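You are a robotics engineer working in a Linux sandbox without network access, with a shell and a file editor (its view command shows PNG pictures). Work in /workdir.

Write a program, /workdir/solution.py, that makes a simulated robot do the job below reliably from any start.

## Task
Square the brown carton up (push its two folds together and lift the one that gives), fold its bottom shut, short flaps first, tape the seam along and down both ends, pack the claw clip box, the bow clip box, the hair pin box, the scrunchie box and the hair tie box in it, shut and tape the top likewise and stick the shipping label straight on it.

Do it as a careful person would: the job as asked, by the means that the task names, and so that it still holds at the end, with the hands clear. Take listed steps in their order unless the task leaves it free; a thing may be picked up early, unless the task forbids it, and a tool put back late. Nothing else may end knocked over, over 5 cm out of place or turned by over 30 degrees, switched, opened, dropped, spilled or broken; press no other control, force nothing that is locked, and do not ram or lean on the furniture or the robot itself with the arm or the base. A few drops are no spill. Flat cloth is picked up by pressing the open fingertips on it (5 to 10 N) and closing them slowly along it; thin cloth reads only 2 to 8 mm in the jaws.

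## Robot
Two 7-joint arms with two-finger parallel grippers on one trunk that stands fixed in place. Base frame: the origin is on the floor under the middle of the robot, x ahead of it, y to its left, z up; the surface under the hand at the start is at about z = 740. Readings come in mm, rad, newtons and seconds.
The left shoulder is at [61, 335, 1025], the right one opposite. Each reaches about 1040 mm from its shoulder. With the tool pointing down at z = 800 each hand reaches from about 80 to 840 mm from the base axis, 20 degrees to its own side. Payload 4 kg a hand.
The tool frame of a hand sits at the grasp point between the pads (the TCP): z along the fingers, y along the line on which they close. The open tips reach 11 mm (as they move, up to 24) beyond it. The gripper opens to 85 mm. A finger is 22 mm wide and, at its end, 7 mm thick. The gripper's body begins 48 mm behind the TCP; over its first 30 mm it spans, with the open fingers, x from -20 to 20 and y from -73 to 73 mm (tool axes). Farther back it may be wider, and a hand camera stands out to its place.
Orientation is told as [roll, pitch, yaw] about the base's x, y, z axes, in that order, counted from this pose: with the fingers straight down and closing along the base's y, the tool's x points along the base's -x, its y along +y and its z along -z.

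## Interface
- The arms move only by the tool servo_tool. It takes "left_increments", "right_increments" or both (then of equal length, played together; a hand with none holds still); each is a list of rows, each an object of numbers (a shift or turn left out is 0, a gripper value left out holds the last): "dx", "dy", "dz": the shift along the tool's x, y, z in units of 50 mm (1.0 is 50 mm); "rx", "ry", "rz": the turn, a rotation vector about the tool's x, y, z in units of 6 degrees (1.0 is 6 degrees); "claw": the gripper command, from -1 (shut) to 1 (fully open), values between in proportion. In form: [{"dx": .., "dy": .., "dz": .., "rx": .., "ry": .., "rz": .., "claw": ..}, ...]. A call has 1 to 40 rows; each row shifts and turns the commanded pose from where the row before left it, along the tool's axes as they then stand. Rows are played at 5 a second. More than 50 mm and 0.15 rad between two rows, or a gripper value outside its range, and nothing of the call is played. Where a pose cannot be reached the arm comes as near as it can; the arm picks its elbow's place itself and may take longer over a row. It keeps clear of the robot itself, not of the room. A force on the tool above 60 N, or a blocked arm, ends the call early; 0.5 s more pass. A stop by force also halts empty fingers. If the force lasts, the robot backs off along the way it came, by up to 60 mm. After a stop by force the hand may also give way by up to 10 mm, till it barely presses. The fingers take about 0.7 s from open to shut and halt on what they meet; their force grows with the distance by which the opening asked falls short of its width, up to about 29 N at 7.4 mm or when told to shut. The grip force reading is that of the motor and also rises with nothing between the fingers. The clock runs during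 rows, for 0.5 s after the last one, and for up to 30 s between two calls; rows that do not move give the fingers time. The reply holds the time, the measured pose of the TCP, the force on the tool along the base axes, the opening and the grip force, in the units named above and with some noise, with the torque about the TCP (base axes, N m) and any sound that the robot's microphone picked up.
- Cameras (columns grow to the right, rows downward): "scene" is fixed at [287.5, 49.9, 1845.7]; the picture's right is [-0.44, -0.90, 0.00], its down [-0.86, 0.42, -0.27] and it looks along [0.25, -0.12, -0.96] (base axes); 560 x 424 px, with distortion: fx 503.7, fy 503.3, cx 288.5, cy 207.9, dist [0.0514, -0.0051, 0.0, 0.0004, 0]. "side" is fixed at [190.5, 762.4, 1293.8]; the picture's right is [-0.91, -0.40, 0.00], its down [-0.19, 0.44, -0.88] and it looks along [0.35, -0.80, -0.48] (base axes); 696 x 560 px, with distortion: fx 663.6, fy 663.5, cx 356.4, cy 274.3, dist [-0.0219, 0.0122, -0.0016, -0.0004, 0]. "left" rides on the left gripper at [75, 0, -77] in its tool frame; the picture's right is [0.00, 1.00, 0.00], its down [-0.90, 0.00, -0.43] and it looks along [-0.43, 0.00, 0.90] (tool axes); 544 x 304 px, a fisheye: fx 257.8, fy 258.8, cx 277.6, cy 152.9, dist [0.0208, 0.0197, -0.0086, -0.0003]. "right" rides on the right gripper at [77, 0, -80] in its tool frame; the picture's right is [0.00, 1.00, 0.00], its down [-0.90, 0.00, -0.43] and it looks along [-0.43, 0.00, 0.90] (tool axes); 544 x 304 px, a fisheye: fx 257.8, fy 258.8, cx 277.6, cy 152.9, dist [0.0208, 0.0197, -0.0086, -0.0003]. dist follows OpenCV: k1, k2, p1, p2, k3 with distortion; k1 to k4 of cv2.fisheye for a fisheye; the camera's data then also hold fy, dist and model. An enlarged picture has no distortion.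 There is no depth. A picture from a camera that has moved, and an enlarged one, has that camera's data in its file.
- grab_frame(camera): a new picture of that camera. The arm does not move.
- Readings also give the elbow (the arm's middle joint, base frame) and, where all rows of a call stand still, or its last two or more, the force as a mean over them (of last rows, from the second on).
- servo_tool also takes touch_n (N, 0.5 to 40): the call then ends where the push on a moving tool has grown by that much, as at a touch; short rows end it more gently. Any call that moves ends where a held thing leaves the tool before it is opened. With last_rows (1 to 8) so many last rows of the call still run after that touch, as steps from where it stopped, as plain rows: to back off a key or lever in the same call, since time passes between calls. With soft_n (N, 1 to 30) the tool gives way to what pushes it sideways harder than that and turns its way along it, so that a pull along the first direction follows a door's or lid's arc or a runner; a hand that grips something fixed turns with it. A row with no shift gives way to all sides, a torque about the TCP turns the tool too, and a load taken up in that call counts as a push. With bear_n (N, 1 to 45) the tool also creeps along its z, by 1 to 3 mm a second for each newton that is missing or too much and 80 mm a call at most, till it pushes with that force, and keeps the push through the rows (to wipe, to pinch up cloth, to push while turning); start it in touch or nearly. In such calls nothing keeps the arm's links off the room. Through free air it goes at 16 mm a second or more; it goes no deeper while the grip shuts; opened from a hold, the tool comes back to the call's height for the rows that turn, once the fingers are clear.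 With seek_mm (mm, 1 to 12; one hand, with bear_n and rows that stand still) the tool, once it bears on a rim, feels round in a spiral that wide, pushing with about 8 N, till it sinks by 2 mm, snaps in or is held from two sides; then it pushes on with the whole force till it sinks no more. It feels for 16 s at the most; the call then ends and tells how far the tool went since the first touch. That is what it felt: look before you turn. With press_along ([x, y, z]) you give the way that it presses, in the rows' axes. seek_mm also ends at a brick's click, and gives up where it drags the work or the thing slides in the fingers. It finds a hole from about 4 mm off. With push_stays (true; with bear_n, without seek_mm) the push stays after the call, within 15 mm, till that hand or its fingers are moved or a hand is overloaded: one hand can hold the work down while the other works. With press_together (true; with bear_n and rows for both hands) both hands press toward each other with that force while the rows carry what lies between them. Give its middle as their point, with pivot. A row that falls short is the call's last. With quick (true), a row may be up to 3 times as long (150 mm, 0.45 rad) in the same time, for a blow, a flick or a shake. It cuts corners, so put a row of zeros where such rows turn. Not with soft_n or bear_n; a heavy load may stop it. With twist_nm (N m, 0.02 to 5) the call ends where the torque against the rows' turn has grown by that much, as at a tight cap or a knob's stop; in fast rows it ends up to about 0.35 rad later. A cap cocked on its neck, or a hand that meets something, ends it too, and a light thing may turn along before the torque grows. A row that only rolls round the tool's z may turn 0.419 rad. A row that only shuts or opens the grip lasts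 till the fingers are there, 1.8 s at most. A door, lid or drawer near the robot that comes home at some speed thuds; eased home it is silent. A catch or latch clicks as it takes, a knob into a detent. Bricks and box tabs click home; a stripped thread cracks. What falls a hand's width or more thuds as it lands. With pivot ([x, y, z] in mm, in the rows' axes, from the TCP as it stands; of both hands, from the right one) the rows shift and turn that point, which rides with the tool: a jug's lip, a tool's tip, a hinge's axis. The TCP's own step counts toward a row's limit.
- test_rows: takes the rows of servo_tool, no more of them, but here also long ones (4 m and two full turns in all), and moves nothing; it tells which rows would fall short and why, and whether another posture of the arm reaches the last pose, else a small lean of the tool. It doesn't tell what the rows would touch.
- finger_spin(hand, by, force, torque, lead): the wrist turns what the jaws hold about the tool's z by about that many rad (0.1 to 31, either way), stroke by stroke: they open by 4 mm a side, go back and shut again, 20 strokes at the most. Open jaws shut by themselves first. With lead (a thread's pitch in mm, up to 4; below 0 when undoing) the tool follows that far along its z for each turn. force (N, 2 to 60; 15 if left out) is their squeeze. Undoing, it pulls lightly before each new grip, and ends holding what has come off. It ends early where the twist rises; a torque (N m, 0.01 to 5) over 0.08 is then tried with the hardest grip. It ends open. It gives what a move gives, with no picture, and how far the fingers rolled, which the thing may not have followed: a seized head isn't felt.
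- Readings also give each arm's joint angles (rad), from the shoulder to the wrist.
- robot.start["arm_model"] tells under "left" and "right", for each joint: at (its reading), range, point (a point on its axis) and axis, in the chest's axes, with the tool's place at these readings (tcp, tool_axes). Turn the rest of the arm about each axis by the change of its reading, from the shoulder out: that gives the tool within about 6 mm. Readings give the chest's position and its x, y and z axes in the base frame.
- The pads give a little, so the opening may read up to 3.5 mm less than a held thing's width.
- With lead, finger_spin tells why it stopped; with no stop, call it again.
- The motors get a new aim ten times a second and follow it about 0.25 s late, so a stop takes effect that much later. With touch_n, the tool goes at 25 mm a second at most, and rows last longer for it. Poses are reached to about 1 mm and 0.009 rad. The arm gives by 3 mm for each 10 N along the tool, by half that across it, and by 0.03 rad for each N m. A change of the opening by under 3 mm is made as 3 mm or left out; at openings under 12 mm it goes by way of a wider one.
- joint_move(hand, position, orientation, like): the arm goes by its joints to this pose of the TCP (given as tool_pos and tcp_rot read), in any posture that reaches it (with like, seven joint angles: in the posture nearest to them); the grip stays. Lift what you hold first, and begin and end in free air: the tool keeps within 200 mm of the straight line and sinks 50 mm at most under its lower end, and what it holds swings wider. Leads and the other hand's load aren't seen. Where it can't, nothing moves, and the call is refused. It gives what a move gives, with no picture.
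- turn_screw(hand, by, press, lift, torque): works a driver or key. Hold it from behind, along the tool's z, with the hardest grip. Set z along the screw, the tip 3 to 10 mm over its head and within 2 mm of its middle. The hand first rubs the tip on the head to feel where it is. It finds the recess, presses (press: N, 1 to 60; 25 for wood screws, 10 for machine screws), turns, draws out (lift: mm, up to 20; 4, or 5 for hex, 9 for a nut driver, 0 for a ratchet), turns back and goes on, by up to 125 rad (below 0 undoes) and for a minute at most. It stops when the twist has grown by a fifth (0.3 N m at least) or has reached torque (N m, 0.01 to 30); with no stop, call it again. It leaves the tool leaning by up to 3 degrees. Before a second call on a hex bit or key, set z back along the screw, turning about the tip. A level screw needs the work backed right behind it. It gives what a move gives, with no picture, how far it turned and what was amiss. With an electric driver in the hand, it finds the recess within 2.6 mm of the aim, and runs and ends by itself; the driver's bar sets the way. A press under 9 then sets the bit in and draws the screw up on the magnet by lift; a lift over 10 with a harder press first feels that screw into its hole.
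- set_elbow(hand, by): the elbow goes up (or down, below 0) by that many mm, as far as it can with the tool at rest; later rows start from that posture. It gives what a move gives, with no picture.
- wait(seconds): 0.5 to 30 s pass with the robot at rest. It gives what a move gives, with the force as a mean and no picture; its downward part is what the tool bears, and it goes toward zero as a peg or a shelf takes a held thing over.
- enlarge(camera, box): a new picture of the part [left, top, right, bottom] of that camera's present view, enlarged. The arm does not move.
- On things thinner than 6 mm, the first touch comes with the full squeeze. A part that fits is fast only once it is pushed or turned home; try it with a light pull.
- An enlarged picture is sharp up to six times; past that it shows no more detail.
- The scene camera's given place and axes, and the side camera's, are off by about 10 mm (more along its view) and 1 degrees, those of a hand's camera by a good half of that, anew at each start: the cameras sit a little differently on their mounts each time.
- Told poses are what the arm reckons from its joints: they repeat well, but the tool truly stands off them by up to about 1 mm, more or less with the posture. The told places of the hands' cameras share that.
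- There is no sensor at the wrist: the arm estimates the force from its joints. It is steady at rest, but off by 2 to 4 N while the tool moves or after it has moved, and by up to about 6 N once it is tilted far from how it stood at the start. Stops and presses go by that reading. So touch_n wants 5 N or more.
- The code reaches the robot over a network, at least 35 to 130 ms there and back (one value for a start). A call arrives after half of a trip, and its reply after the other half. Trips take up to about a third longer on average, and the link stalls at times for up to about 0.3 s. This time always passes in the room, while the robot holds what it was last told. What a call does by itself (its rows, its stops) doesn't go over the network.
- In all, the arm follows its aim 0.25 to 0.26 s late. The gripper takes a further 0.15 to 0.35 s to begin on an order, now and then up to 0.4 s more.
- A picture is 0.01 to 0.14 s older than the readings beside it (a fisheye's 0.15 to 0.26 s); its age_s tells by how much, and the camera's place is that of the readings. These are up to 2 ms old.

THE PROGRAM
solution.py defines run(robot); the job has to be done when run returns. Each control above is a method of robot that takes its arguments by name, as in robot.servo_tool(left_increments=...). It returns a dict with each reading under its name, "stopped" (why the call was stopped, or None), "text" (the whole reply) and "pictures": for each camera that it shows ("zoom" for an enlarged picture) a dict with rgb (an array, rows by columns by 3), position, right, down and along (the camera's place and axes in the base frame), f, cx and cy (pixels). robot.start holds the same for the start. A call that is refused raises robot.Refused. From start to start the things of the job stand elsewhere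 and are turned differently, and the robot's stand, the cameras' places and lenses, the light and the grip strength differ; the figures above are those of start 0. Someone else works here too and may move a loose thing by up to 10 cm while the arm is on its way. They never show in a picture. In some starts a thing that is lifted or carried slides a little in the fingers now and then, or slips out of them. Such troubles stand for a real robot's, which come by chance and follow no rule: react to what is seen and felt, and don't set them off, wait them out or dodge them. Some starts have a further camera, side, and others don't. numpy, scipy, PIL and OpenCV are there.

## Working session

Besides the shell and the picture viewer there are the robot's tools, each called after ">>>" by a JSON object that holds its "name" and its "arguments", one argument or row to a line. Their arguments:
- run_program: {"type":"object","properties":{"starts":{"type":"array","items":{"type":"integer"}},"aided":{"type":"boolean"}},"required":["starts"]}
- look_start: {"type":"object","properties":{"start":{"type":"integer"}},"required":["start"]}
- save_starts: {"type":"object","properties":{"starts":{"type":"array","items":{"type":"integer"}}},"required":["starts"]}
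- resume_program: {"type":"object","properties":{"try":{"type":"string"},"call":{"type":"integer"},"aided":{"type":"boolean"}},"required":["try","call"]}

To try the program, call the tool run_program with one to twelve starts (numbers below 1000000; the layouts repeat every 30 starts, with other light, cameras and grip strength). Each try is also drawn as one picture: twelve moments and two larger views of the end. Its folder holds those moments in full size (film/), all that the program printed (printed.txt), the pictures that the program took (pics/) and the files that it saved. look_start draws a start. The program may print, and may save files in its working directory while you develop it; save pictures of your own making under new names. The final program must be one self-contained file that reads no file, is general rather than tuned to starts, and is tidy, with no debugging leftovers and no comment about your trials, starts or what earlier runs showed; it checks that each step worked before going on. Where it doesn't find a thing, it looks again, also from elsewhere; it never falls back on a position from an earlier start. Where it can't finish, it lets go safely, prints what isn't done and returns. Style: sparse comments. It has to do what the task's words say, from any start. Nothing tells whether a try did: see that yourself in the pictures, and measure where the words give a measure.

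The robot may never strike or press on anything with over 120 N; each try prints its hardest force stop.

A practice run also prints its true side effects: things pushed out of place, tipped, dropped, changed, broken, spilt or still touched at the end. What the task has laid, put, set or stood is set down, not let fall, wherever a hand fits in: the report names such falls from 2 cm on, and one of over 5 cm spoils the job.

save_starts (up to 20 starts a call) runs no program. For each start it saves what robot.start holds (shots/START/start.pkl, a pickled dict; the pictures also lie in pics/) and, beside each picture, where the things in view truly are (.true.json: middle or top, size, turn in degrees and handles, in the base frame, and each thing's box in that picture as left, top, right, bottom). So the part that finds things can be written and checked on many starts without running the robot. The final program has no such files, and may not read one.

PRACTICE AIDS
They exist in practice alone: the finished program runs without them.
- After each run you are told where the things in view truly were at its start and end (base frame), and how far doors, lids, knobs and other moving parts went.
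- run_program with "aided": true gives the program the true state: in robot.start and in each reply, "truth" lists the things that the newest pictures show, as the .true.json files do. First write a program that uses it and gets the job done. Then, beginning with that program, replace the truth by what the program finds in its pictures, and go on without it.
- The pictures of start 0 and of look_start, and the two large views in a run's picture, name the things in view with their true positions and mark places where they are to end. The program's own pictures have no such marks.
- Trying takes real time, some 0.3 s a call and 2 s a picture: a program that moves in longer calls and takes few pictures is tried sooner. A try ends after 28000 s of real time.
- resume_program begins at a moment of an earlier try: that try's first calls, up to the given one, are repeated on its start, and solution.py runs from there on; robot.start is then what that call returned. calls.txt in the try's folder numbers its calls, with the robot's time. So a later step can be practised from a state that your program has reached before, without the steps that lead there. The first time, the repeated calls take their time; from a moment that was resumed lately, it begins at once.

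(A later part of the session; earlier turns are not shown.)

View /workdir/tmp/m.png

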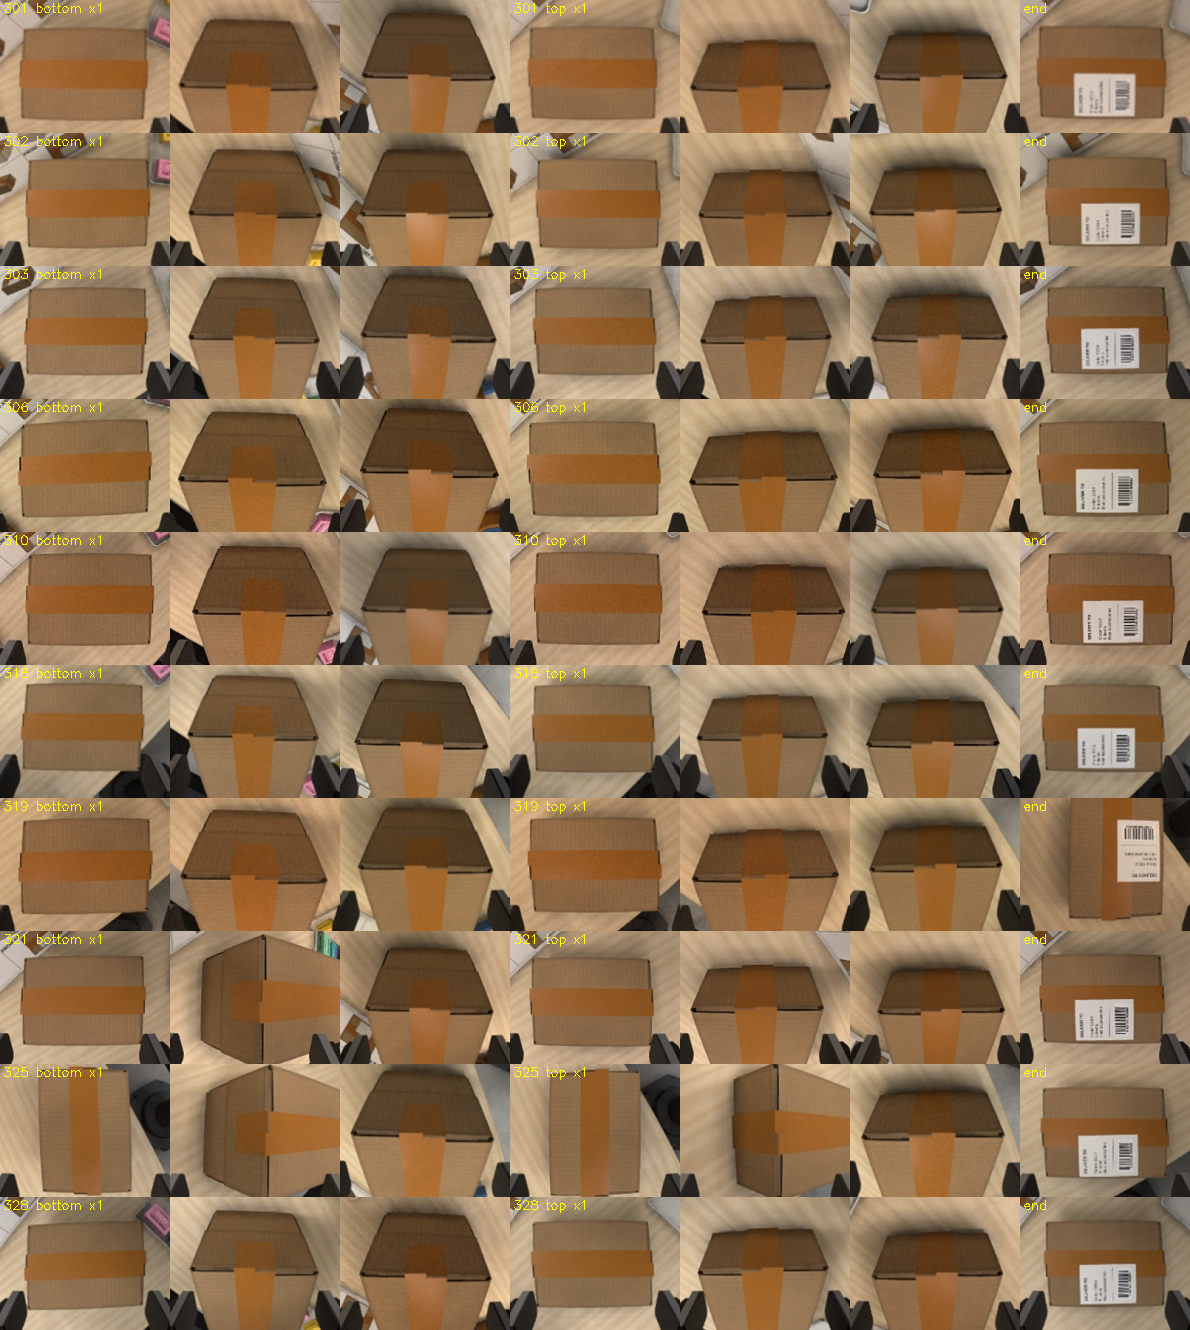

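>>> {"name": "run_program", "arguments": {
  "starts": [330,334,335,337,338,339,341,342,343,344]
}}

```text
start 330: the program ran to its end; ended at 1830 s after 899 calls; force stops 0; side effects: ct label is still touched; picture: runs/095_start330/film.png
truly, at the start (base frame, mm): brown carton middle [535.0, -15.0, 742.0], turned -103.0 degrees; claw clip box middle [573.0, -518.0, 761.0], turned 158.0 degrees; brown carton inside top [496.0, -6.0, 818.0], turned -103.0 degrees; bow clip box middle [484.0, -477.0, 757.0], turned 153.0 degrees; hair pin box middle [604.0, -458.0, 754.0], turned 154.0 degrees; scrunchie box middle [521.0, -379.0, 761.0], turned 160.0 degrees; hair tie box middle [628.0, -398.0, 758.0], turned 157.0 degrees; shipping label middle [596.0, 381.0, 815.0], turned -107.0 degrees; brown carton left bottom flap middle [464.0, 32.0, 748.0], turned to 0.0 degrees (shut 90.0, open 0.0); brown carton front bottom flap middle [453.0, 4.0, 742.0], turned to 0.0 degrees (shut 90.0, open 0.0); brown carton left wall middle [542.0, 14.0, 748.0], turned to 2.0 degrees (shut 90.0, open 0.0); brown carton left top flap middle [619.0, -4.0, 748.0], turned to 0.0 degrees (shut 90.0, open 0.0); blue tape gun middle [596.0, 210.0, 769.0], turned -3.0 degrees; brown carton front top flap middle [616.0, -34.0, 742.0], turned to 0.0 degrees (shut 90.0, open 0.0); white order tray middle [556.0, -438.0, 747.0], turned 156.0 degrees; brown carton back bottom flap middle [419.0, -142.0, 751.0], turned to 0.0 degrees (shut 90.0, open 0.0)
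truly, at the end (base frame, mm): brown carton middle [560.0, -143.0, 787.0], turned -128.0 degrees; claw clip box middle [520.0, -115.0, 761.0], turned -38.0 degrees; brown carton inside top [500.0, -96.0, 748.0], turned -128.0 degrees; bow clip box middle [522.0, -118.0, 791.0], turned -38.0 degrees; hair pin box middle [467.0, -75.0, 757.0], turned 52.0 degrees; scrunchie box middle [464.0, -73.0, 784.0], turned 52.0 degrees; hair tie box middle [501.0, -102.0, 817.0], turned -38.0 degrees; shipping label middle [412.0, 372.0, 1063.0], turned -180.0 degrees; brown carton right top flap middle [455.0, -151.0, 829.0], turned to 89.6 degrees (shut 90.0, open 0.0); brown carton right wall middle [432.0, -182.0, 787.0], turned to 88.0 degrees (shut 90.0, open 0.0); white order tray middle [556.0, -439.0, 747.0], turned 156.0 degrees; label feeder middle [629.0, 371.0, 793.0], turned -107.0 degrees; brown carton front top flap middle [530.0, -120.0, 835.0], turned to 87.9 degrees (shut 90.0, open 0.0); blue tape gun middle [591.0, 209.0, 769.0], turned -2.0 degrees; brown carton back top flap middle [466.0, -76.0, 835.0], turned to 87.8 degrees (shut 90.0, open 0.0); brown carton right bottom flap middle [455.0, -151.0, 745.0], turned to 89.7 degrees (shut 90.0, open 0.0)
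truly, parts that move: brown carton left bottom flap turns from 90 (shut) to 0 (open) degrees: 0 at the start, 0 to 145.5 on the way, 89.7 at the end; brown carton front bottom flap turns from 90 (shut) to 0 (open) degrees: 0 at the start, 0 to 90.3 on the way, 90 at the end; brown carton left wall turns from 90 (shut) to 0 (open) degrees: 2 at the start, 2 to 91.3 on the way, 88 at the end; brown carton left top flap turns from 90 (shut) to 0 (open) degrees: 0 at the start, 0 to 158.4 on the way, 96.2 at the end; brown carton front top flap turns from 90 (shut) to 0 (open) degrees: 0 at the start, -56 to 88 on the way, 87.9 at the end; brown carton back bottom flap turns from 90 (shut) to 0 (open) degrees: 0 at the start, 0 to 90.4 on the way, 90 at the end; brown carton back wall turns from 90 (shut) to 0 (open) degrees: 178 at the start, 48 to 178 on the way, 92 at the end; brown carton right bottom flap turns from 90 (shut) to 0 (open) degrees: -0 at the start, -0 to 158.9 on the way, 89.7 at the end
stick_label: the label is not on the carton
stick_label: the label is not on the carton
stick_label: the label is not on the carton
stick_label: the label is not on the carton
stick_label: the label is not on the carton
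stick_label: the label is not on the carton
stick_label: the label is not on the carton
Not done: stick the label on, clear the hands

start 334: the program ran to its end; ended at 1652 s after 800 calls; force stops 0; side effects: none; picture: runs/095_start334/film.png
truly, at the start (base frame, mm): brown carton middle [532.0, 1.0, 742.0], turned -103.0 degrees; claw clip box middle [652.0, -396.0, 761.0], turned -5.0 degrees; brown carton inside top [493.0, 10.0, 818.0], turned -103.0 degrees; bow clip box middle [749.0, -410.0, 757.0], turned -10.0 degrees; hair pin box middle [639.0, -463.0, 754.0], turned -9.0 degrees; scrunchie box middle [742.0, -514.0, 761.0], turned -3.0 degrees; hair tie box middle [633.0, -527.0, 758.0], turned -6.0 degrees; shipping label middle [600.0, 380.0, 815.0], turned -110.0 degrees; blue tape gun middle [533.0, 207.0, 769.0], turned 0.0 degrees; brown carton left wall middle [538.0, 30.0, 748.0], turned to 2.0 degrees (shut 90.0, open 0.0); brown carton left bottom flap middle [460.0, 48.0, 748.0], turned to 0.0 degrees (shut 90.0, open 0.0); brown carton right wall middle [492.0, -175.0, 744.0], turned to 2.0 degrees (shut 90.0, open 0.0); brown carton right top flap middle [570.0, -192.0, 744.0], turned to -0.0 degrees (shut 90.0, open 0.0); brown carton left top flap middle [616.0, 13.0, 748.0], turned to 0.0 degrees (shut 90.0, open 0.0); brown carton front bottom flap middle [450.0, 19.0, 742.0], turned to 0.0 degrees (shut 90.0, open 0.0); brown carton back wall middle [499.0, -145.0, 751.0], turned to 178.0 degrees (shut 90.0, open 0.0)
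truly, at the end (base frame, mm): brown carton middle [553.0, -146.0, 788.0], turned -125.0 degrees; claw clip box middle [513.0, -122.0, 761.0], turned 145.0 degrees; brown carton inside top [490.0, -102.0, 748.0], turned -125.0 degrees; bow clip box middle [517.0, -120.0, 790.0], turned 145.0 degrees; hair pin box middle [458.0, -84.0, 757.0], turned -125.0 degrees; scrunchie box middle [452.0, -79.0, 784.0], turned 55.0 degrees; hair tie box middle [492.0, -108.0, 817.0], turned 145.0 degrees; shipping label middle [457.0, -86.0, 835.0], turned -33.0 degrees; brown carton right top flap middle [449.0, -159.0, 825.0], turned to 95.8 degrees (shut 90.0, open 0.0); brown carton right wall middle [428.0, -191.0, 787.0], turned to 88.7 degrees (shut 90.0, open 0.0); blue tape gun middle [542.0, 210.0, 769.0], turned 1.0 degrees; label feeder middle [632.0, 368.0, 793.0], turned -110.0 degrees; brown carton front top flap middle [522.0, -124.0, 833.0], turned to 90.2 degrees (shut 90.0, open 0.0); brown carton back top flap middle [457.0, -82.0, 833.0], turned to 90.2 degrees (shut 90.0, open 0.0); brown carton right bottom flap middle [449.0, -159.0, 746.0], turned to 89.7 degrees (shut 90.0, open 0.0)
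truly, parts that move: brown carton left wall turns from 90 (shut) to 0 (open) degrees: 2 at the start, 2 to 90.8 on the way, 88.7 at the end; brown carton left bottom flap turns from 90 (shut) to 0 (open) degrees: 0 at the start, 0 to 149.7 on the way, 89.7 at the end; brown carton right wall turns from 90 (shut) to 0 (open) degrees: 2 at the start, 2 to 132.5 on the way, 88.7 at the end; brown carton right top flap turns from 90 (shut) to 0 (open) degrees: -0 at the start, -0 to 157.8 on the way, 95.8 at the end; brown carton left top flap turns from 90 (shut) to 0 (open) degrees: 0 at the start, 0 to 148.7 on the way, 90.1 at the end; brown carton front bottom flap turns from 90 (shut) to 0 (open) degrees: 0 at the start, 0 to 90.1 on the way, 90 at the end; brown carton back wall turns from 90 (shut) to 0 (open) degrees: 178 at the start, 47.5 to 178 on the way, 91.3 at the end; brown carton front top flap turns from 90 (shut) to 0 (open) degrees: 0 at the start, -48.5 to 90.3 on the way, 90.2 at the end
pack: the hair tie box is not where it was

start 335: the program ran to its end; ended at 1530 s after 750 calls; force stops 0; side effects: none; picture: runs/095_start335/film.png
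truly, at the start (base frame, mm): brown carton middle [537.0, 27.0, 742.0], turned -95.0 degrees; claw clip box middle [455.0, -306.0, 761.0], turned 1.0 degrees; brown carton inside top [497.0, 31.0, 818.0], turned -95.0 degrees; bow clip box middle [553.0, -310.0, 757.0], turned -4.0 degrees; hair pin box middle [450.0, -374.0, 754.0], turned -3.0 degrees; scrunchie box middle [558.0, -414.0, 761.0], turned 3.0 degrees; hair tie box middle [451.0, -438.0, 758.0], turned 0.0 degrees; shipping label middle [525.0, 439.0, 815.0], turned -74.0 degrees; white order tray middle [502.0, -373.0, 747.0], turned -1.0 degrees; brown carton left wall middle [539.0, 57.0, 748.0], turned to 2.0 degrees (shut 90.0, open 0.0); brown carton left bottom flap middle [460.0, 64.0, 748.0], turned to 0.0 degrees (shut 90.0, open 0.0); brown carton left top flap middle [619.0, 50.0, 748.0], turned to 0.0 degrees (shut 90.0, open 0.0); brown carton front bottom flap middle [453.0, 35.0, 742.0], turned to 0.0 degrees (shut 90.0, open 0.0); brown carton front top flap middle [620.0, 20.0, 742.0], turned to 0.0 degrees (shut 90.0, open 0.0); carton leaflet middle [813.0, 7.0, 873.0], turned -91.0 degrees; brown carton back wall middle [524.0, -122.0, 751.0], turned to 178.0 degrees (shut 90.0, open 0.0)
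truly, at the end (base frame, mm): brown carton middle [559.0, -92.0, 787.0], turned -136.0 degrees; claw clip box middle [526.0, -62.0, 761.0], turned 133.0 degrees; brown carton inside top [506.0, -37.0, 748.0], turned -136.0 degrees; bow clip box middle [526.0, -61.0, 790.0], turned 133.0 degrees; hair pin box middle [481.0, -15.0, 757.0], turned -136.0 degrees; scrunchie box middle [473.0, -7.0, 784.0], turned 43.0 degrees; hair tie box middle [506.0, -42.0, 817.0], turned 133.0 degrees; shipping label middle [472.0, -16.0, 835.0], turned -46.0 degrees; blue tape gun middle [532.0, 290.0, 769.0], turned 1.0 degrees; white order tray middle [502.0, -373.0, 747.0], turned -1.0 degrees; label feeder middle [557.0, 448.0, 793.0], turned -74.0 degrees; brown carton right top flap middle [454.0, -85.0, 828.0], turned to 91.8 degrees (shut 90.0, open 0.0); brown carton right wall middle [427.0, -112.0, 787.0], turned to 88.3 degrees (shut 90.0, open 0.0); brown carton front top flap middle [532.0, -65.0, 833.0], turned to 90.2 degrees (shut 90.0, open 0.0); brown carton back top flap middle [476.0, -12.0, 833.0], turned to 90.1 degrees (shut 90.0, open 0.0); brown carton left top flap middle [555.0, 8.0, 829.0], turned to 91.1 degrees (shut 90.0, open 0.0)
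truly, parts that move: brown carton left wall turns from 90 (shut) to 0 (open) degrees: 2 at the start, 2 to 91.4 on the way, 88.3 at the end; brown carton left bottom flap turns from 90 (shut) to 0 (open) degrees: 0 at the start, 0 to 159 on the way, 89.7 at the end; brown carton left top flap turns from 90 (shut) to 0 (open) degrees: 0 at the start, 0 to 150.4 on the way, 91.1 at the end; brown carton front bottom flap turns from 90 (shut) to 0 (open) degrees: 0 at the start, 0 to 90.1 on the way, 89.9 at the end; brown carton front top flap turns from 90 (shut) to 0 (open) degrees: 0 at the start, -51.3 to 90.4 on the way, 90.2 at the end; brown carton back wall turns from 90 (shut) to 0 (open) degrees: 178 at the start, 47.6 to 178 on the way, 91.7 at the end; brown carton right bottom flap turns from 90 (shut) to 0 (open) degrees: -0 at the start, -0 to 142.8 on the way, 89.7 at the end; brown carton back bottom flap turns from 90 (shut) to 0 (open) degrees: 0 at the start, 0 to 90.3 on the way, 89.9 at the end

start 337: the program ran to its end; ended at 1523 s after 750 calls; force stops 0; side effects: none; picture: runs/095_start337/film.png
truly, at the start (base frame, mm): brown carton middle [469.0, 49.0, 742.0], turned -96.0 degrees; claw clip box middle [562.0, -418.0, 761.0], turned -171.0 degrees; brown carton inside top [430.0, 54.0, 818.0], turned -96.0 degrees; bow clip box middle [464.0, -428.0, 757.0], turned -176.0 degrees; hair pin box middle [557.0, -350.0, 754.0], turned -175.0 degrees; scrunchie box middle [446.0, -326.0, 761.0], turned -169.0 degrees; hair tie box middle [548.0, -287.0, 758.0], turned -172.0 degrees; shipping label middle [531.0, 478.0, 815.0], turned -97.0 degrees; brown carton left top flap middle [552.0, 70.0, 748.0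], turned to 0.0 degrees (shut 90.0, open 0.0); brown carton left wall middle [472.0, 79.0, 748.0], turned to 2.0 degrees (shut 90.0, open 0.0); brown carton front top flap middle [552.0, 40.0, 742.0], turned to 0.0 degrees (shut 90.0, open 0.0); brown carton left bottom flap middle [393.0, 88.0, 748.0], turned to 0.0 degrees (shut 90.0, open 0.0); white order tray middle [506.0, -358.0, 747.0], turned -173.0 degrees; brown carton front bottom flap middle [386.0, 59.0, 742.0], turned to 0.0 degrees (shut 90.0, open 0.0); blue tape gun middle [525.0, 298.0, 769.0], turned -5.0 degrees; brown carton back top flap middle [535.0, -109.0, 751.0], turned to 0.0 degrees (shut 90.0, open 0.0)
truly, at the end (base frame, mm): brown carton middle [566.0, -73.0, 788.0], turned -136.0 degrees; claw clip box middle [532.0, -41.0, 761.0], turned -46.0 degrees; brown carton inside top [513.0, -18.0, 748.0], turned -136.0 degrees; bow clip box middle [532.0, -41.0, 790.0], turned -46.0 degrees; hair pin box middle [482.0, 9.0, 757.0], turned -136.0 degrees; scrunchie box middle [480.0, 11.0, 784.0], turned -136.0 degrees; hair tie box middle [513.0, -26.0, 817.0], turned -46.0 degrees; shipping label middle [483.0, 1.0, 835.0], turned -45.0 degrees; blue tape gun middle [514.0, 291.0, 769.0], turned -3.0 degrees; white order tray middle [506.0, -358.0, 747.0], turned -173.0 degrees; brown carton right top flap middle [460.0, -66.0, 828.0], turned to 92.0 degrees (shut 90.0, open 0.0); label feeder middle [565.0, 474.0, 793.0], turned -97.0 degrees; brown carton right wall middle [433.0, -94.0, 787.0], turned to 87.5 degrees (shut 90.0, open 0.0); brown carton front top flap middle [539.0, -45.0, 833.0], turned to 90.2 degrees (shut 90.0, open 0.0); brown carton back top flap middle [481.0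, 6.0, 833.0], turned to 90.2 degrees (shut 90.0, open 0.0); brown carton left top flap middle [561.0, 27.0, 829.0], turned to 91.0 degrees (shut 90.0, open 0.0)
truly, parts that move: brown carton left top flap turns from 90 (shut) to 0 (open) degrees: 0 at the start, 0 to 150.4 on the way, 91 at the end; brown carton left wall turns from 90 (shut) to 0 (open) degrees: 2 at the start, 2 to 90.7 on the way, 87.5 at the end; brown carton front top flap turns from 90 (shut) to 0 (open) degrees: 0 at the start, -51.7 to 90.3 on the way, 90.2 at the end; brown carton left bottom flap turns from 90 (shut) to 0 (open) degrees: 0 at the start, 0 to 149.7 on the way, 89.7 at the end; brown carton front bottom flap turns from 90 (shut) to 0 (open) degrees: 0 at the start, 0 to 90.3 on the way, 89.9 at the end; brown carton back top flap turns from 90 (shut) to 0 (open) degrees: 0 at the start, -60.6 to 90.4 on the way, 90.2 at the end; brown carton right top flap turns from 90 (shut) to 0 (open) degrees: -0 at the start, -0 to 151.8 on the way, 92 at the end; brown carton back wall turns from 90 (shut) to 0 (open) degrees: 178 at the start, 48.2 to 178 on the way, 92.5 at the end

start 338: the program ran to its end; ended at 1598 s after 783 calls; force stops 0; side effects: none; picture: runs/095_start338/film.png
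truly, at the start (base frame, mm): brown carton middle [546.0, 103.0, 742.0], turned -104.0 degrees; claw clip box middle [478.0, -246.0, 761.0], turned -33.0 degrees; brown carton inside top [508.0, 113.0, 818.0], turned -104.0 degrees; bow clip box middle [557.0, -304.0, 757.0], turned -38.0 degrees; hair pin box middle [436.0, -300.0, 754.0], turned -37.0 degrees; scrunchie box middle [503.0, -392.0, 761.0], turned -31.0 degrees; hair tie box middle [401.0, -353.0, 758.0], turned -34.0 degrees; shipping label middle [541.0, 439.0, 815.0], turned -91.0 degrees; white order tray middle [479.0, -328.0, 747.0], turned -35.0 degrees; brown carton left bottom flap middle [476.0, 152.0, 748.0], turned to 0.0 degrees (shut 90.0, open 0.0); brown carton front bottom flap middle [465.0, 123.0, 742.0], turned to 0.0 degrees (shut 90.0, open 0.0); brown carton left wall middle [554.0, 132.0, 748.0], turned to 2.0 degrees (shut 90.0, open 0.0); brown carton back bottom flap middle [428.0, -22.0, 751.0], turned to 0.0 degrees (shut 90.0, open 0.0); brown carton back wall middle [510.0, -42.0, 751.0], turned to 178.0 degrees (shut 90.0, open 0.0); brown carton right bottom flap middle [425.0, -52.0, 744.0], turned to -0.0 degrees (shut 90.0, open 0.0); blue tape gun middle [474.0, 300.0, 769.0], turned -1.0 degrees
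truly, at the end (base frame, mm): brown carton middle [533.0, -48.0, 788.0], turned -140.0 degrees; claw clip box middle [499.0, -13.0, 761.0], turned 130.0 degrees; brown carton inside top [483.0, 11.0, 748.0], turned -140.0 degrees; bow clip box middle [501.0, -14.0, 790.0], turned 130.0 degrees; hair pin box middle [454.0, 38.0, 757.0], turned -140.0 degrees; scrunchie box middle [451.0, 42.0, 784.0], turned -50.0 degrees; hair tie box middle [479.0, 8.0, 817.0], turned 130.0 degrees; shipping label middle [452.0, 36.0, 835.0], turned -49.0 degrees; blue tape gun middle [466.0, 302.0, 769.0], turned 0.0 degrees; white order tray middle [476.0, -330.0, 747.0], turned -36.0 degrees; label feeder middle [575.0, 438.0, 793.0], turned -91.0 degrees; brown carton back top flap middle [454.0, 37.0, 833.0], turned to 90.1 degrees (shut 90.0, open 0.0); brown carton left top flap middle [535.0, 52.0, 828.0], turned to 92.3 degrees (shut 90.0, open 0.0); brown carton back wall middle [429.0, 66.0, 787.0], turned to 92.5 degrees (shut 90.0, open 0.0); brown carton left wall middle [563.0, 78.0, 787.0], turned to 87.5 degrees (shut 90.0, open 0.0); brown carton right top flap middle [427.0, -34.0, 828.0], turned to 92.3 degrees (shut 90.0, open 0.0)
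truly, parts that move: brown carton left bottom flap turns from 90 (shut) to 0 (open) degrees: 0 at the start, 0 to 146.2 on the way, 89.7 at the end; brown carton front bottom flap turns from 90 (shut) to 0 (open) degrees: 0 at the start, 0 to 90.3 on the way, 89.9 at the end; brown carton left wall turns from 90 (shut) to 0 (open) degrees: 2 at the start, 2 to 89.9 on the way, 87.5 at the end; brown carton back bottom flap turns from 90 (shut) to 0 (open) degrees: 0 at the start, 0 to 90.4 on the way, 89.9 at the end; brown carton back wall turns from 90 (shut) to 0 (open) degrees: 178 at the start, 47 to 178 on the way, 92.5 at the end; brown carton right bottom flap turns from 90 (shut) to 0 (open) degrees: -0 at the start, -0 to 158.3 on the way, 89.7 at the end; brown carton left top flap turns from 90 (shut) to 0 (open) degrees: 0 at the start, 0 to 152.3 on the way, 92.3 at the end; brown carton back top flap turns from 90 (shut) to 0 (open) degrees: 0 at the start, -51.3 to 90.2 on the way, 90.1 at the end

start 339: the program ran to its end; ended at 1623 s after 803 calls; force stops 0; side effects: none; picture: runs/095_start339/film.png
truly, at the start (base frame, mm): brown carton middle [488.0, 5.0, 742.0], turned -91.0 degrees; claw clip box middle [539.0, -319.0, 761.0], turned -9.0 degrees; brown carton inside top [449.0, 5.0, 818.0], turned -91.0 degrees; bow clip box middle [635.0, -339.0, 757.0], turned -14.0 degrees; hair pin box middle [522.0, -385.0, 754.0], turned -13.0 degrees; scrunchie box middle [621.0, -443.0, 761.0], turned -7.0 degrees; hair tie box middle [512.0, -448.0, 758.0], turned -10.0 degrees; shipping label middle [480.0, 457.0, 815.0], turned -100.0 degrees; white order tray middle [574.0, -393.0, 747.0], turned -11.0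 degrees; brown carton left wall middle [489.0, 35.0, 748.0], turned to 2.0 degrees (shut 90.0, open 0.0); brown carton left bottom flap middle [409.0, 36.0, 748.0], turned to 0.0 degrees (shut 90.0, open 0.0); brown carton front bottom flap middle [405.0, 6.0, 742.0], turned to 0.0 degrees (shut 90.0, open 0.0); brown carton left top flap middle [569.0, 33.0, 748.0], turned to 0.0 degrees (shut 90.0, open 0.0); brown carton front top flap middle [572.0, 3.0, 742.0], turned to 0.0 degrees (shut 90.0, open 0.0); brown carton right top flap middle [565.0, -177.0, 744.0], turned to -0.0 degrees (shut 90.0, open 0.0); brown carton right wall middle [485.0, -175.0, 744.0], turned to 2.0 degrees (shut 90.0, open 0.0)
truly, at the end (base frame, mm): brown carton middle [554.0, -93.0, 788.0], turned -132.0 degrees; claw clip box middle [517.0, -65.0, 761.0], turned 138.0 degrees; brown carton inside top [497.0, -42.0, 748.0], turned -132.0 degrees; bow clip box middle [519.0, -66.0, 790.0], turned 138.0 degrees; hair pin box middle [466.0, -17.0, 757.0], turned 48.0 degrees; scrunchie box middle [462.0, -16.0, 784.0], turned 48.0 degrees; hair tie box middle [500.0, -49.0, 817.0], turned 138.0 degrees; shipping label middle [464.0, -25.0, 835.0], turned -40.0 degrees; blue tape gun middle [451.0, 280.0, 769.0], turned -1.0 degrees; label feeder middle [513.0, 451.0, 793.0], turned -100.0 degrees; white order tray middle [574.0, -393.0, 747.0], turned -11.0 degrees; brown carton right top flap middle [448.0, -94.0, 828.0], turned to 92.1 degrees (shut 90.0, open 0.0); brown carton right wall middle [423.0, -123.0, 787.0], turned to 87.5 degrees (shut 90.0, open 0.0); brown carton front top flap middle [526.0, -68.0, 833.0], turned to 90.2 degrees (shut 90.0, open 0.0); brown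 carton left top flap middle [543.0, 6.0, 828.0], turned to 91.8 degrees (shut 90.0, open 0.0); brown carton back top flap middle [465.0, -21.0, 833.0], turned to 90.2 degrees (shut 90.0, open 0.0)
truly, parts that move: brown carton left wall turns from 90 (shut) to 0 (open) degrees: 2 at the start, 2 to 90.8 on the way, 87.5 at the end; brown carton left bottom flap turns from 90 (shut) to 0 (open) degrees: 0 at the start, 0 to 156 on the way, 89.7 at the end; brown carton front bottom flap turns from 90 (shut) to 0 (open) degrees: 0 at the start, 0 to 90.4 on the way, 89.9 at the end; brown carton left top flap turns from 90 (shut) to 0 (open) degrees: 0 at the start, 0 to 151.5 on the way, 91.8 at the end; brown carton front top flap turns from 90 (shut) to 0 (open) degrees: 0 at the start, -53.3 to 90.3 on the way, 90.2 at the end; brown carton right top flap turns from 90 (shut) to 0 (open) degrees: -0 at the start, -0 to 152 on the way, 92.1 at the end; brown carton right wall turns from 90 (shut) to 0 (open) degrees: 2 at the start, 2 to 131.9 on the way, 87.5 at the end; brown carton right bottom flap turns from 90 (shut) to 0 (open) degrees: -0 at the start, -0 to 149.2 on the way, 89.7 at the end

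start 341: the program ran to its end; ended at 1626 s after 808 calls; force stops 0; side effects: none; picture: runs/095_start341/film.png
truly, at the start (base frame, mm): brown carton middle [595.0, 143.0, 742.0], turned -88.0 degrees; claw clip box middle [673.0, -412.0, 761.0], turned 175.0 degrees; brown carton inside top [555.0, 141.0, 818.0], turned -88.0 degrees; bow clip box middle [576.0, -398.0, 757.0], turned 170.0 degrees; hair pin box middle [686.0, -345.0, 754.0], turned 171.0 degrees; scrunchie box middle [583.0, -294.0, 761.0], turned 177.0 degrees; hair tie box middle [691.0, -281.0, 758.0], turned 174.0 degrees; shipping label middle [651.0, 509.0, 815.0], turned -104.0 degrees; brown carton left bottom flap middle [514.0, 170.0, 748.0], turned to 0.0 degrees (shut 90.0, open 0.0); brown carton front bottom flap middle [511.0, 140.0, 742.0], turned to 0.0 degrees (shut 90.0, open 0.0); brown carton left wall middle [594.0, 173.0, 748.0], turned to 2.0 degrees (shut 90.0, open 0.0); white order tray middle [634.0, -341.0, 747.0], turned 173.0 degrees; brown carton left top flap middle [674.0, 175.0, 748.0], turned to 0.0 degrees (shut 90.0, open 0.0); brown carton right bottom flap middle [520.0, -40.0, 744.0], turned to -0.0 degrees (shut 90.0, open 0.0); brown carton back bottom flap middle [515.0, -10.0, 751.0], turned to 0.0 degrees (shut 90.0, open 0.0); brown carton front top flap middle [679.0, 145.0, 742.0], turned to 0.0 degrees (shut 90.0, open 0.0)
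truly, at the end (base frame, mm): brown carton middle [573.0, -41.0, 787.0], turned -137.0 degrees; claw clip box middle [540.0, -11.0, 760.0], turned -47.0 degrees; brown carton inside top [521.0, 15.0, 748.0], turned -137.0 degrees; bow clip box middle [542.0, -13.0, 790.0], turned -47.0 degrees; hair pin box middle [496.0, 36.0, 757.0], turned 43.0 degrees; scrunchie box middle [487.0, 45.0, 784.0], turned -137.0 degrees; hair tie box middle [525.0, 4.0, 817.0], turned -47.0 degrees; shipping label middle [491.0, 36.0, 835.0], turned -45.0 degrees; blue tape gun middle [606.0, 334.0, 769.0], turned -1.0 degrees; brown carton back top flap middle [491.0, 40.0, 833.0], turned to 90.1 degrees (shut 90.0, open 0.0); brown carton right top flap middle [468.0, -32.0, 828.0], turned to 92.3 degrees (shut 90.0, open 0.0); brown carton left top flap middle [570.0, 59.0, 828.0], turned to 91.3 degrees (shut 90.0, open 0.0); brown carton back wall middle [465.0, 68.0, 788.0], turned to 92.0 degrees (shut 90.0, open 0.0); brown carton right wall middle [441.0, -59.0, 787.0], turned to 88.0 degrees (shut 90.0, open 0.0); white order tray middle [635.0, -338.0, 747.0], turned 173.0 degrees; brown carton front top flap middle [547.0, -13.0, 833.0], turned to 90.1 degrees (shut 90.0, open 0.0)
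truly, parts that move: brown carton left bottom flap turns from 90 (shut) to 0 (open) degrees: 0 at the start, 0 to 142.4 on the way, 89.7 at the end; brown carton front bottom flap turns from 90 (shut) to 0 (open) degrees: 0 at the start, 0 to 90.3 on the way, 90 at the end; brown carton left wall turns from 90 (shut) to 0 (open) degrees: 2 at the start, 2 to 91.9 on the way, 88 at the end; brown carton left top flap turns from 90 (shut) to 0 (open) degrees: 0 at the start, 0 to 150.7 on the way, 91.3 at the end; brown carton right bottom flap turns from 90 (shut) to 0 (open) degrees: -0 at the start, -0 to 158 on the way, 89.7 at the end; brown carton back bottom flap turns from 90 (shut) to 0 (open) degrees: 0 at the start, 0 to 90.3 on the way, 90 at the end; brown carton front top flap turns from 90 (shut) to 0 (open) degrees: 0 at the start, -49.5 to 90.2 on the way, 90.1 at the end; brown carton back wall turns from 90 (shut) to 0 (open) degrees: 178 at the start, 48.1 to 178 on the way, 92 at the end

start 342: the program ran to its end; ended at 1698 s after 845 calls; force stops 0; side effects: none; picture: runs/095_start342/film.png
truly, at the start (base frame, mm): brown carton middle [541.0, -48.0, 742.0], turned -82.0 degrees; claw clip box middle [607.0, -432.0, 761.0], turned -95.0 degrees; brown carton inside top [502.0, -54.0, 818.0], turned -82.0 degrees; bow clip box middle [593.0, -529.0, 757.0], turned -100.0 degrees; hair pin box middle [540.0, -420.0, 754.0], turned -99.0 degrees; scrunchie box middle [489.0, -523.0, 761.0], turned -93.0 degrees; hair tie box middle [477.0, -414.0, 758.0], turned -96.0 degrees; shipping label middle [614.0, 347.0, 815.0], turned -97.0 degrees; brown carton left bottom flap middle [457.0, -29.0, 748.0],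 turned to 0.0 degrees (shut 90.0, open 0.0); brown carton front bottom flap middle [458.0, -60.0, 742.0], turned to 0.0 degrees (shut 90.0, open 0.0); brown carton left wall middle [537.0, -18.0, 748.0], turned to 2.0 degrees (shut 90.0, open 0.0); white order tray middle [536.0, -472.0, 747.0], turned -97.0 degrees; brown carton back bottom flap middle [479.0, -208.0, 751.0], turned to 0.0 degrees (shut 90.0, open 0.0); brown carton back wall middle [562.0, -196.0, 751.0], turned to 178.0 degrees (shut 90.0, open 0.0); brown carton left top flap middle [616.0, -7.0, 748.0], turned to 0.0 degrees (shut 90.0, open 0.0); blue tape gun middle [534.0, 199.0, 769.0], turned 0.0 degrees
truly, at the end (base frame, mm): brown carton middle [547.0, -165.0, 787.0], turned -121.0 degrees; claw clip box middle [504.0, -143.0, 761.0], turned -30.0 degrees; bow clip box middle [505.0, -144.0, 791.0], turned -30.0 degrees; hair pin box middle [445.0, -108.0, 757.0], turned -120.0 degrees; scrunchie box middle [442.0, -106.0, 784.0], turned -30.0 degrees; hair tie box middle [485.0, -132.0, 817.0], turned -30.0 degrees; shipping label middle [445.0, -111.0, 835.0], turned -30.0 degrees; brown carton right top flap middle [443.0, -187.0, 829.0], turned to 89.7 degrees (shut 90.0, open 0.0); brown carton right wall middle [425.0, -221.0, 787.0], turned to 87.8 degrees (shut 90.0, open 0.0); brown carton front top flap middle [514.0, -146.0, 833.0], turned to 89.6 degrees (shut 90.0, open 0.0); blue tape gun middle [529.0, 197.0, 769.0], turned 0.0 degrees; white order tray middle [534.0, -471.0, 747.0], turned -98.0 degrees; brown carton back top flap middle [445.0, -111.0, 833.0], turned to 89.8 degrees (shut 90.0, open 0.0); label feeder middle [648.0, 343.0, 793.0], turned -97.0 degrees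; brown carton left top flap middle [515.0, -70.0, 827.0], turned to 93.6 degrees (shut 90.0, open 0.0); brown carton back wall middle [412.0, -92.0, 787.0], turned to 92.2 degrees (shut 90.0, open 0.0)
truly, parts that move: brown carton left bottom flap turns from 90 (shut) to 0 (open) degrees: 0 at the start, 0 to 149.8 on the way, 89.7 at the end; brown carton front bottom flap turns from 90 (shut) to 0 (open) degrees: 0 at the start, 0 to 90.5 on the way, 90 at the end; brown carton left wall turns from 90 (shut) to 0 (open) degrees: 2 at the start, 2 to 91 on the way, 87.8 at the end; brown carton back bottom flap turns from 90 (shut) to 0 (open) degrees: 0 at the start, 0 to 90.4 on the way, 90 at the end; brown carton back wall turns from 90 (shut) to 0 (open) degrees: 178 at the start, 47.6 to 178 on the way, 92.2 at the end; brown carton left top flap turns from 90 (shut) to 0 (open) degrees: 0 at the start, 0 to 154.4 on the way, 93.6 at the end; brown carton front top flap turns from 90 (shut) to 0 (open) degrees: 0 at the start, -51.3 to 89.6 on the way, 89.6 at the end; brown carton back top flap turns from 90 (shut) to 0 (open) degrees: 0 at the start, -59.9 to 89.9 on the way, 89.8 at the end
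tape_seam: stopped in row 7 (left hand): the held thing left the tool; the commanded pose is now the measured one
tape_seam: the tape gun is not where it was
tape_seam: the tape gun is not where it was
tape_seam: the tape gun is not where it was

start 343: the program ran to its end; ended at 1755 s after 847 calls; force stops 0; side effects: none; picture: runs/095_start343/film.png
truly, at the start (base frame, mm): brown carton middle [440.0, 16.0, 742.0], turned -98.0 degrees; claw clip box middle [645.0, -408.0, 761.0], turned -163.0 degrees; brown carton inside top [401.0, 21.0, 818.0], turned -98.0 degrees; bow clip box middle [550.0, -431.0, 757.0], turned -168.0 degrees; hair pin box middle [632.0, -341.0, 754.0], turned -167.0 degrees; scrunchie box middle [518.0, -331.0, 761.0], turned -161.0 degrees; hair tie box middle [614.0, -280.0, 758.0], turned -164.0 degrees; shipping label middle [477.0, 453.0, 815.0], turned -103.0 degrees; brown carton left wall middle [444.0, 46.0, 748.0], turned to 2.0 degrees (shut 90.0, open 0.0); brown carton left top flap middle [523.0, 34.0, 748.0], turned to 0.0 degrees (shut 90.0, open 0.0); brown carton left bottom flap middle [365.0, 57.0, 748.0], turned to 0.0 degrees (shut 90.0, open 0.0); brown carton front top flap middle [523.0, 4.0, 742.0], turned to 0.0 degrees (shut 90.0, open 0.0); brown carton front bottom flap middle [357.0, 28.0, 742.0], turned to 0.0 degrees (shut 90.0, open 0.0); blue tape gun middle [483.0, 262.0, 769.0], turned -15.0 degrees; brown carton back wall middle [418.0, -133.0, 751.0], turned to 178.0 degrees (shut 90.0, open 0.0); brown carton back top flap middle [501.0, -144.0, 751.0], turned to 0.0 degrees (shut 90.0, open 0.0)
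truly, at the end (base frame, mm): brown carton middle [542.0, -87.0, 787.0], turned -132.0 degrees; claw clip box middle [505.0, -54.0, 761.0], turned -42.0 degrees; brown carton inside top [485.0, -35.0, 748.0], turned -132.0 degrees; bow clip box middle [507.0, -56.0, 790.0], turned -42.0 degrees; hair pin box middle [458.0, -12.0, 757.0], turned 48.0 degrees; scrunchie box middle [455.0, -6.0, 784.0], turned -132.0 degrees; hair tie box middle [491.0, -42.0, 817.0], turned -42.0 degrees; shipping label middle [458.0, -12.0, 835.0], turned -41.0 degrees; blue tape gun middle [473.0, 263.0, 769.0], turned -14.0 degrees; label feeder middle [510.0, 446.0, 793.0], turned -103.0 degrees; white order tray middle [583.0, -353.0, 747.0], turned -166.0 degrees; brown carton right top flap middle [439.0, -86.0, 829.0], turned to 89.7 degrees (shut 90.0, open 0.0); brown carton right wall middle [413.0, -115.0, 787.0], turned to 89.4 degrees (shut 90.0, open 0.0); brown carton front top flap middle [514.0, -61.0, 833.0], turned to 89.7 degrees (shut 90.0, open 0.0); brown carton left top flap middle [531.0, 15.0, 828.0], turned to 91.1 degrees (shut 90.0, open 0.0); brown carton back top flap middle [456.0, -10.0, 833.0], turned to 89.7 degrees (shut 90.0, open 0.0)
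truly, parts that move: brown carton left wall turns from 90 (shut) to 0 (open) degrees: 2 at the start, 2 to 90.5 on the way, 89.4 at the end; brown carton left top flap turns from 90 (shut) to 0 (open) degrees: 0 at the start, 0 to 150.4 on the way, 91.1 at the end; brown carton left bottom flap turns from 90 (shut) to 0 (open) degrees: 0 at the start, 0 to 158.8 on the way, 89.7 at the end; brown carton front top flap turns from 90 (shut) to 0 (open) degrees: 0 at the start, -56.7 to 89.7 on the way, 89.7 at the end; brown carton front bottom flap turns from 90 (shut) to 0 (open) degrees: 0 at the start, 0 to 90.3 on the way, 90 at the end; brown carton back wall turns from 90 (shut) to 0 (open) degrees: 178 at the start, 46.7 to 178 on the way, 90.6 at the end; brown carton back top flap turns from 90 (shut) to 0 (open) degrees: 0 at the start, -56.5 to 89.8 on the way, 89.7 at the end; brown carton right bottom flap turns from 90 (shut) to 0 (open) degrees: -0 at the start, -0 to 139.9 on the way, 89.7 at the end
square_up: stopped in row 18 (right hand): the arm was blocked (hand on something outside); the commanded pose is now the measured one

start 344: the program ran to its end; ended at 1538 s after 769 calls; force stops 0; side effects: none; picture: runs/095_start344/film.png
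truly, at the start (base frame, mm): brown carton middle [505.0, 66.0, 742.0], turned -123.0 degrees; claw clip box middle [682.0, -422.0, 761.0], turned -130.0 degrees; brown carton inside top [472.0, 88.0, 818.0], turned -123.0 degrees; bow clip box middle [615.0, -493.0, 757.0], turned -135.0 degrees; hair pin box middle [635.0, -373.0, 754.0], turned -134.0 degrees; scrunchie box middle [534.0, -427.0, 761.0], turned -128.0 degrees; hair tie box middle [586.0, -331.0, 758.0], turned -131.0 degrees; shipping label middle [534.0, 466.0, 815.0], turned -80.0 degrees; brown carton left wall middle [522.0, 91.0, 748.0], turned to 2.0 degrees (shut 90.0, open 0.0); brown carton left bottom flap middle [455.0, 135.0, 748.0], turned to 0.0 degrees (shut 90.0, open 0.0); brown carton left top flap middle [589.0, 48.0, 748.0], turned to 0.0 degrees (shut 90.0, open 0.0); brown carton front bottom flap middle [435.0, 112.0, 742.0], turned to 0.0 degrees (shut 90.0, open 0.0); white order tray middle [601.0, -413.0, 747.0], turned -132.0 degrees; blue tape gun middle [532.0, 293.0, 769.0], turned -3.0 degrees; brown carton front top flap middle [576.0, 20.0, 742.0], turned to 0.0 degrees (shut 90.0, open 0.0); brown carton back wall middle [424.0, -60.0, 751.0], turned to 178.0 degrees (shut 90.0, open 0.0)
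truly, at the end (base frame, mm): brown carton middle [552.0, -79.0, 788.0], turned -137.0 degrees; claw clip box middle [515.0, -45.0, 761.0], turned -47.0 degrees; brown carton inside top [499.0, -23.0, 748.0], turned -137.0 degrees; bow clip box middle [516.0, -47.0, 790.0], turned -47.0 degrees; hair pin box middle [469.0, 3.0, 757.0], turned -137.0 degrees; scrunchie box middle [465.0, 7.0, 784.0], turned -47.0 degrees; hair tie box middle [499.0, -28.0, 817.0], turned -47.0 degrees; shipping label middle [468.0, -2.0, 835.0], turned -47.0 degrees; blue tape gun middle [530.0, 287.0, 769.0], turned -2.0 degrees; label feeder middle [568.0, 472.0, 793.0], turned -80.0 degrees; white order tray middle [600.0, -410.0, 747.0], turned -133.0 degrees; brown carton right top flap middle [446.0, -71.0, 828.0], turned to 91.5 degrees (shut 90.0, open 0.0); brown carton right wall middle [419.0, -98.0, 787.0], turned to 87.5 degrees (shut 90.0, open 0.0); brown carton back top flap middle [468.0, 1.0, 833.0], turned to 90.2 degrees (shut 90.0, open 0.0); brown carton left top flap middle [548.0, 21.0, 828.0], turned to 92.4 degrees (shut 90.0, open 0.0); brown carton back wall middle [442.0, 29.0, 787.0], turned to 92.5 degrees (shut 90.0, open 0.0)
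truly, parts that move: brown carton left wall turns from 90 (shut) to 0 (open) degrees: 2 at the start, 2 to 90.5 on the way, 87.5 at the end; brown carton left bottom flap turns from 90 (shut) to 0 (open) degrees: 0 at the start, 0 to 161.4 on the way, 89.7 at the end; brown carton left top flap turns from 90 (shut) to 0 (open) degrees: 0 at the start, 0 to 152.5 on the way, 92.4 at the end; brown carton front bottom flap turns from 90 (shut) to 0 (open) degrees: 0 at the start, 0 to 90.5 on the way, 89.9 at the end; brown carton front top flap turns from 90 (shut) to 0 (open) degrees: 0 at the start, -47.4 to 90.3 on the way, 90.2 at the end; brown carton back wall turns from 90 (shut) to 0 (open) degrees: 178 at the start, 48 to 178 on the way, 92.5 at the end; brown carton back bottom flap turns from 90 (shut) to 0 (open) degrees: 0 at the start, 0 to 90.1 on the way, 89.9 at the end; brown carton back top flap turns from 90 (shut) to 0 (open) degrees: 0 at the start, -60.7 to 90.4 on the way, 90.2 at the end
```

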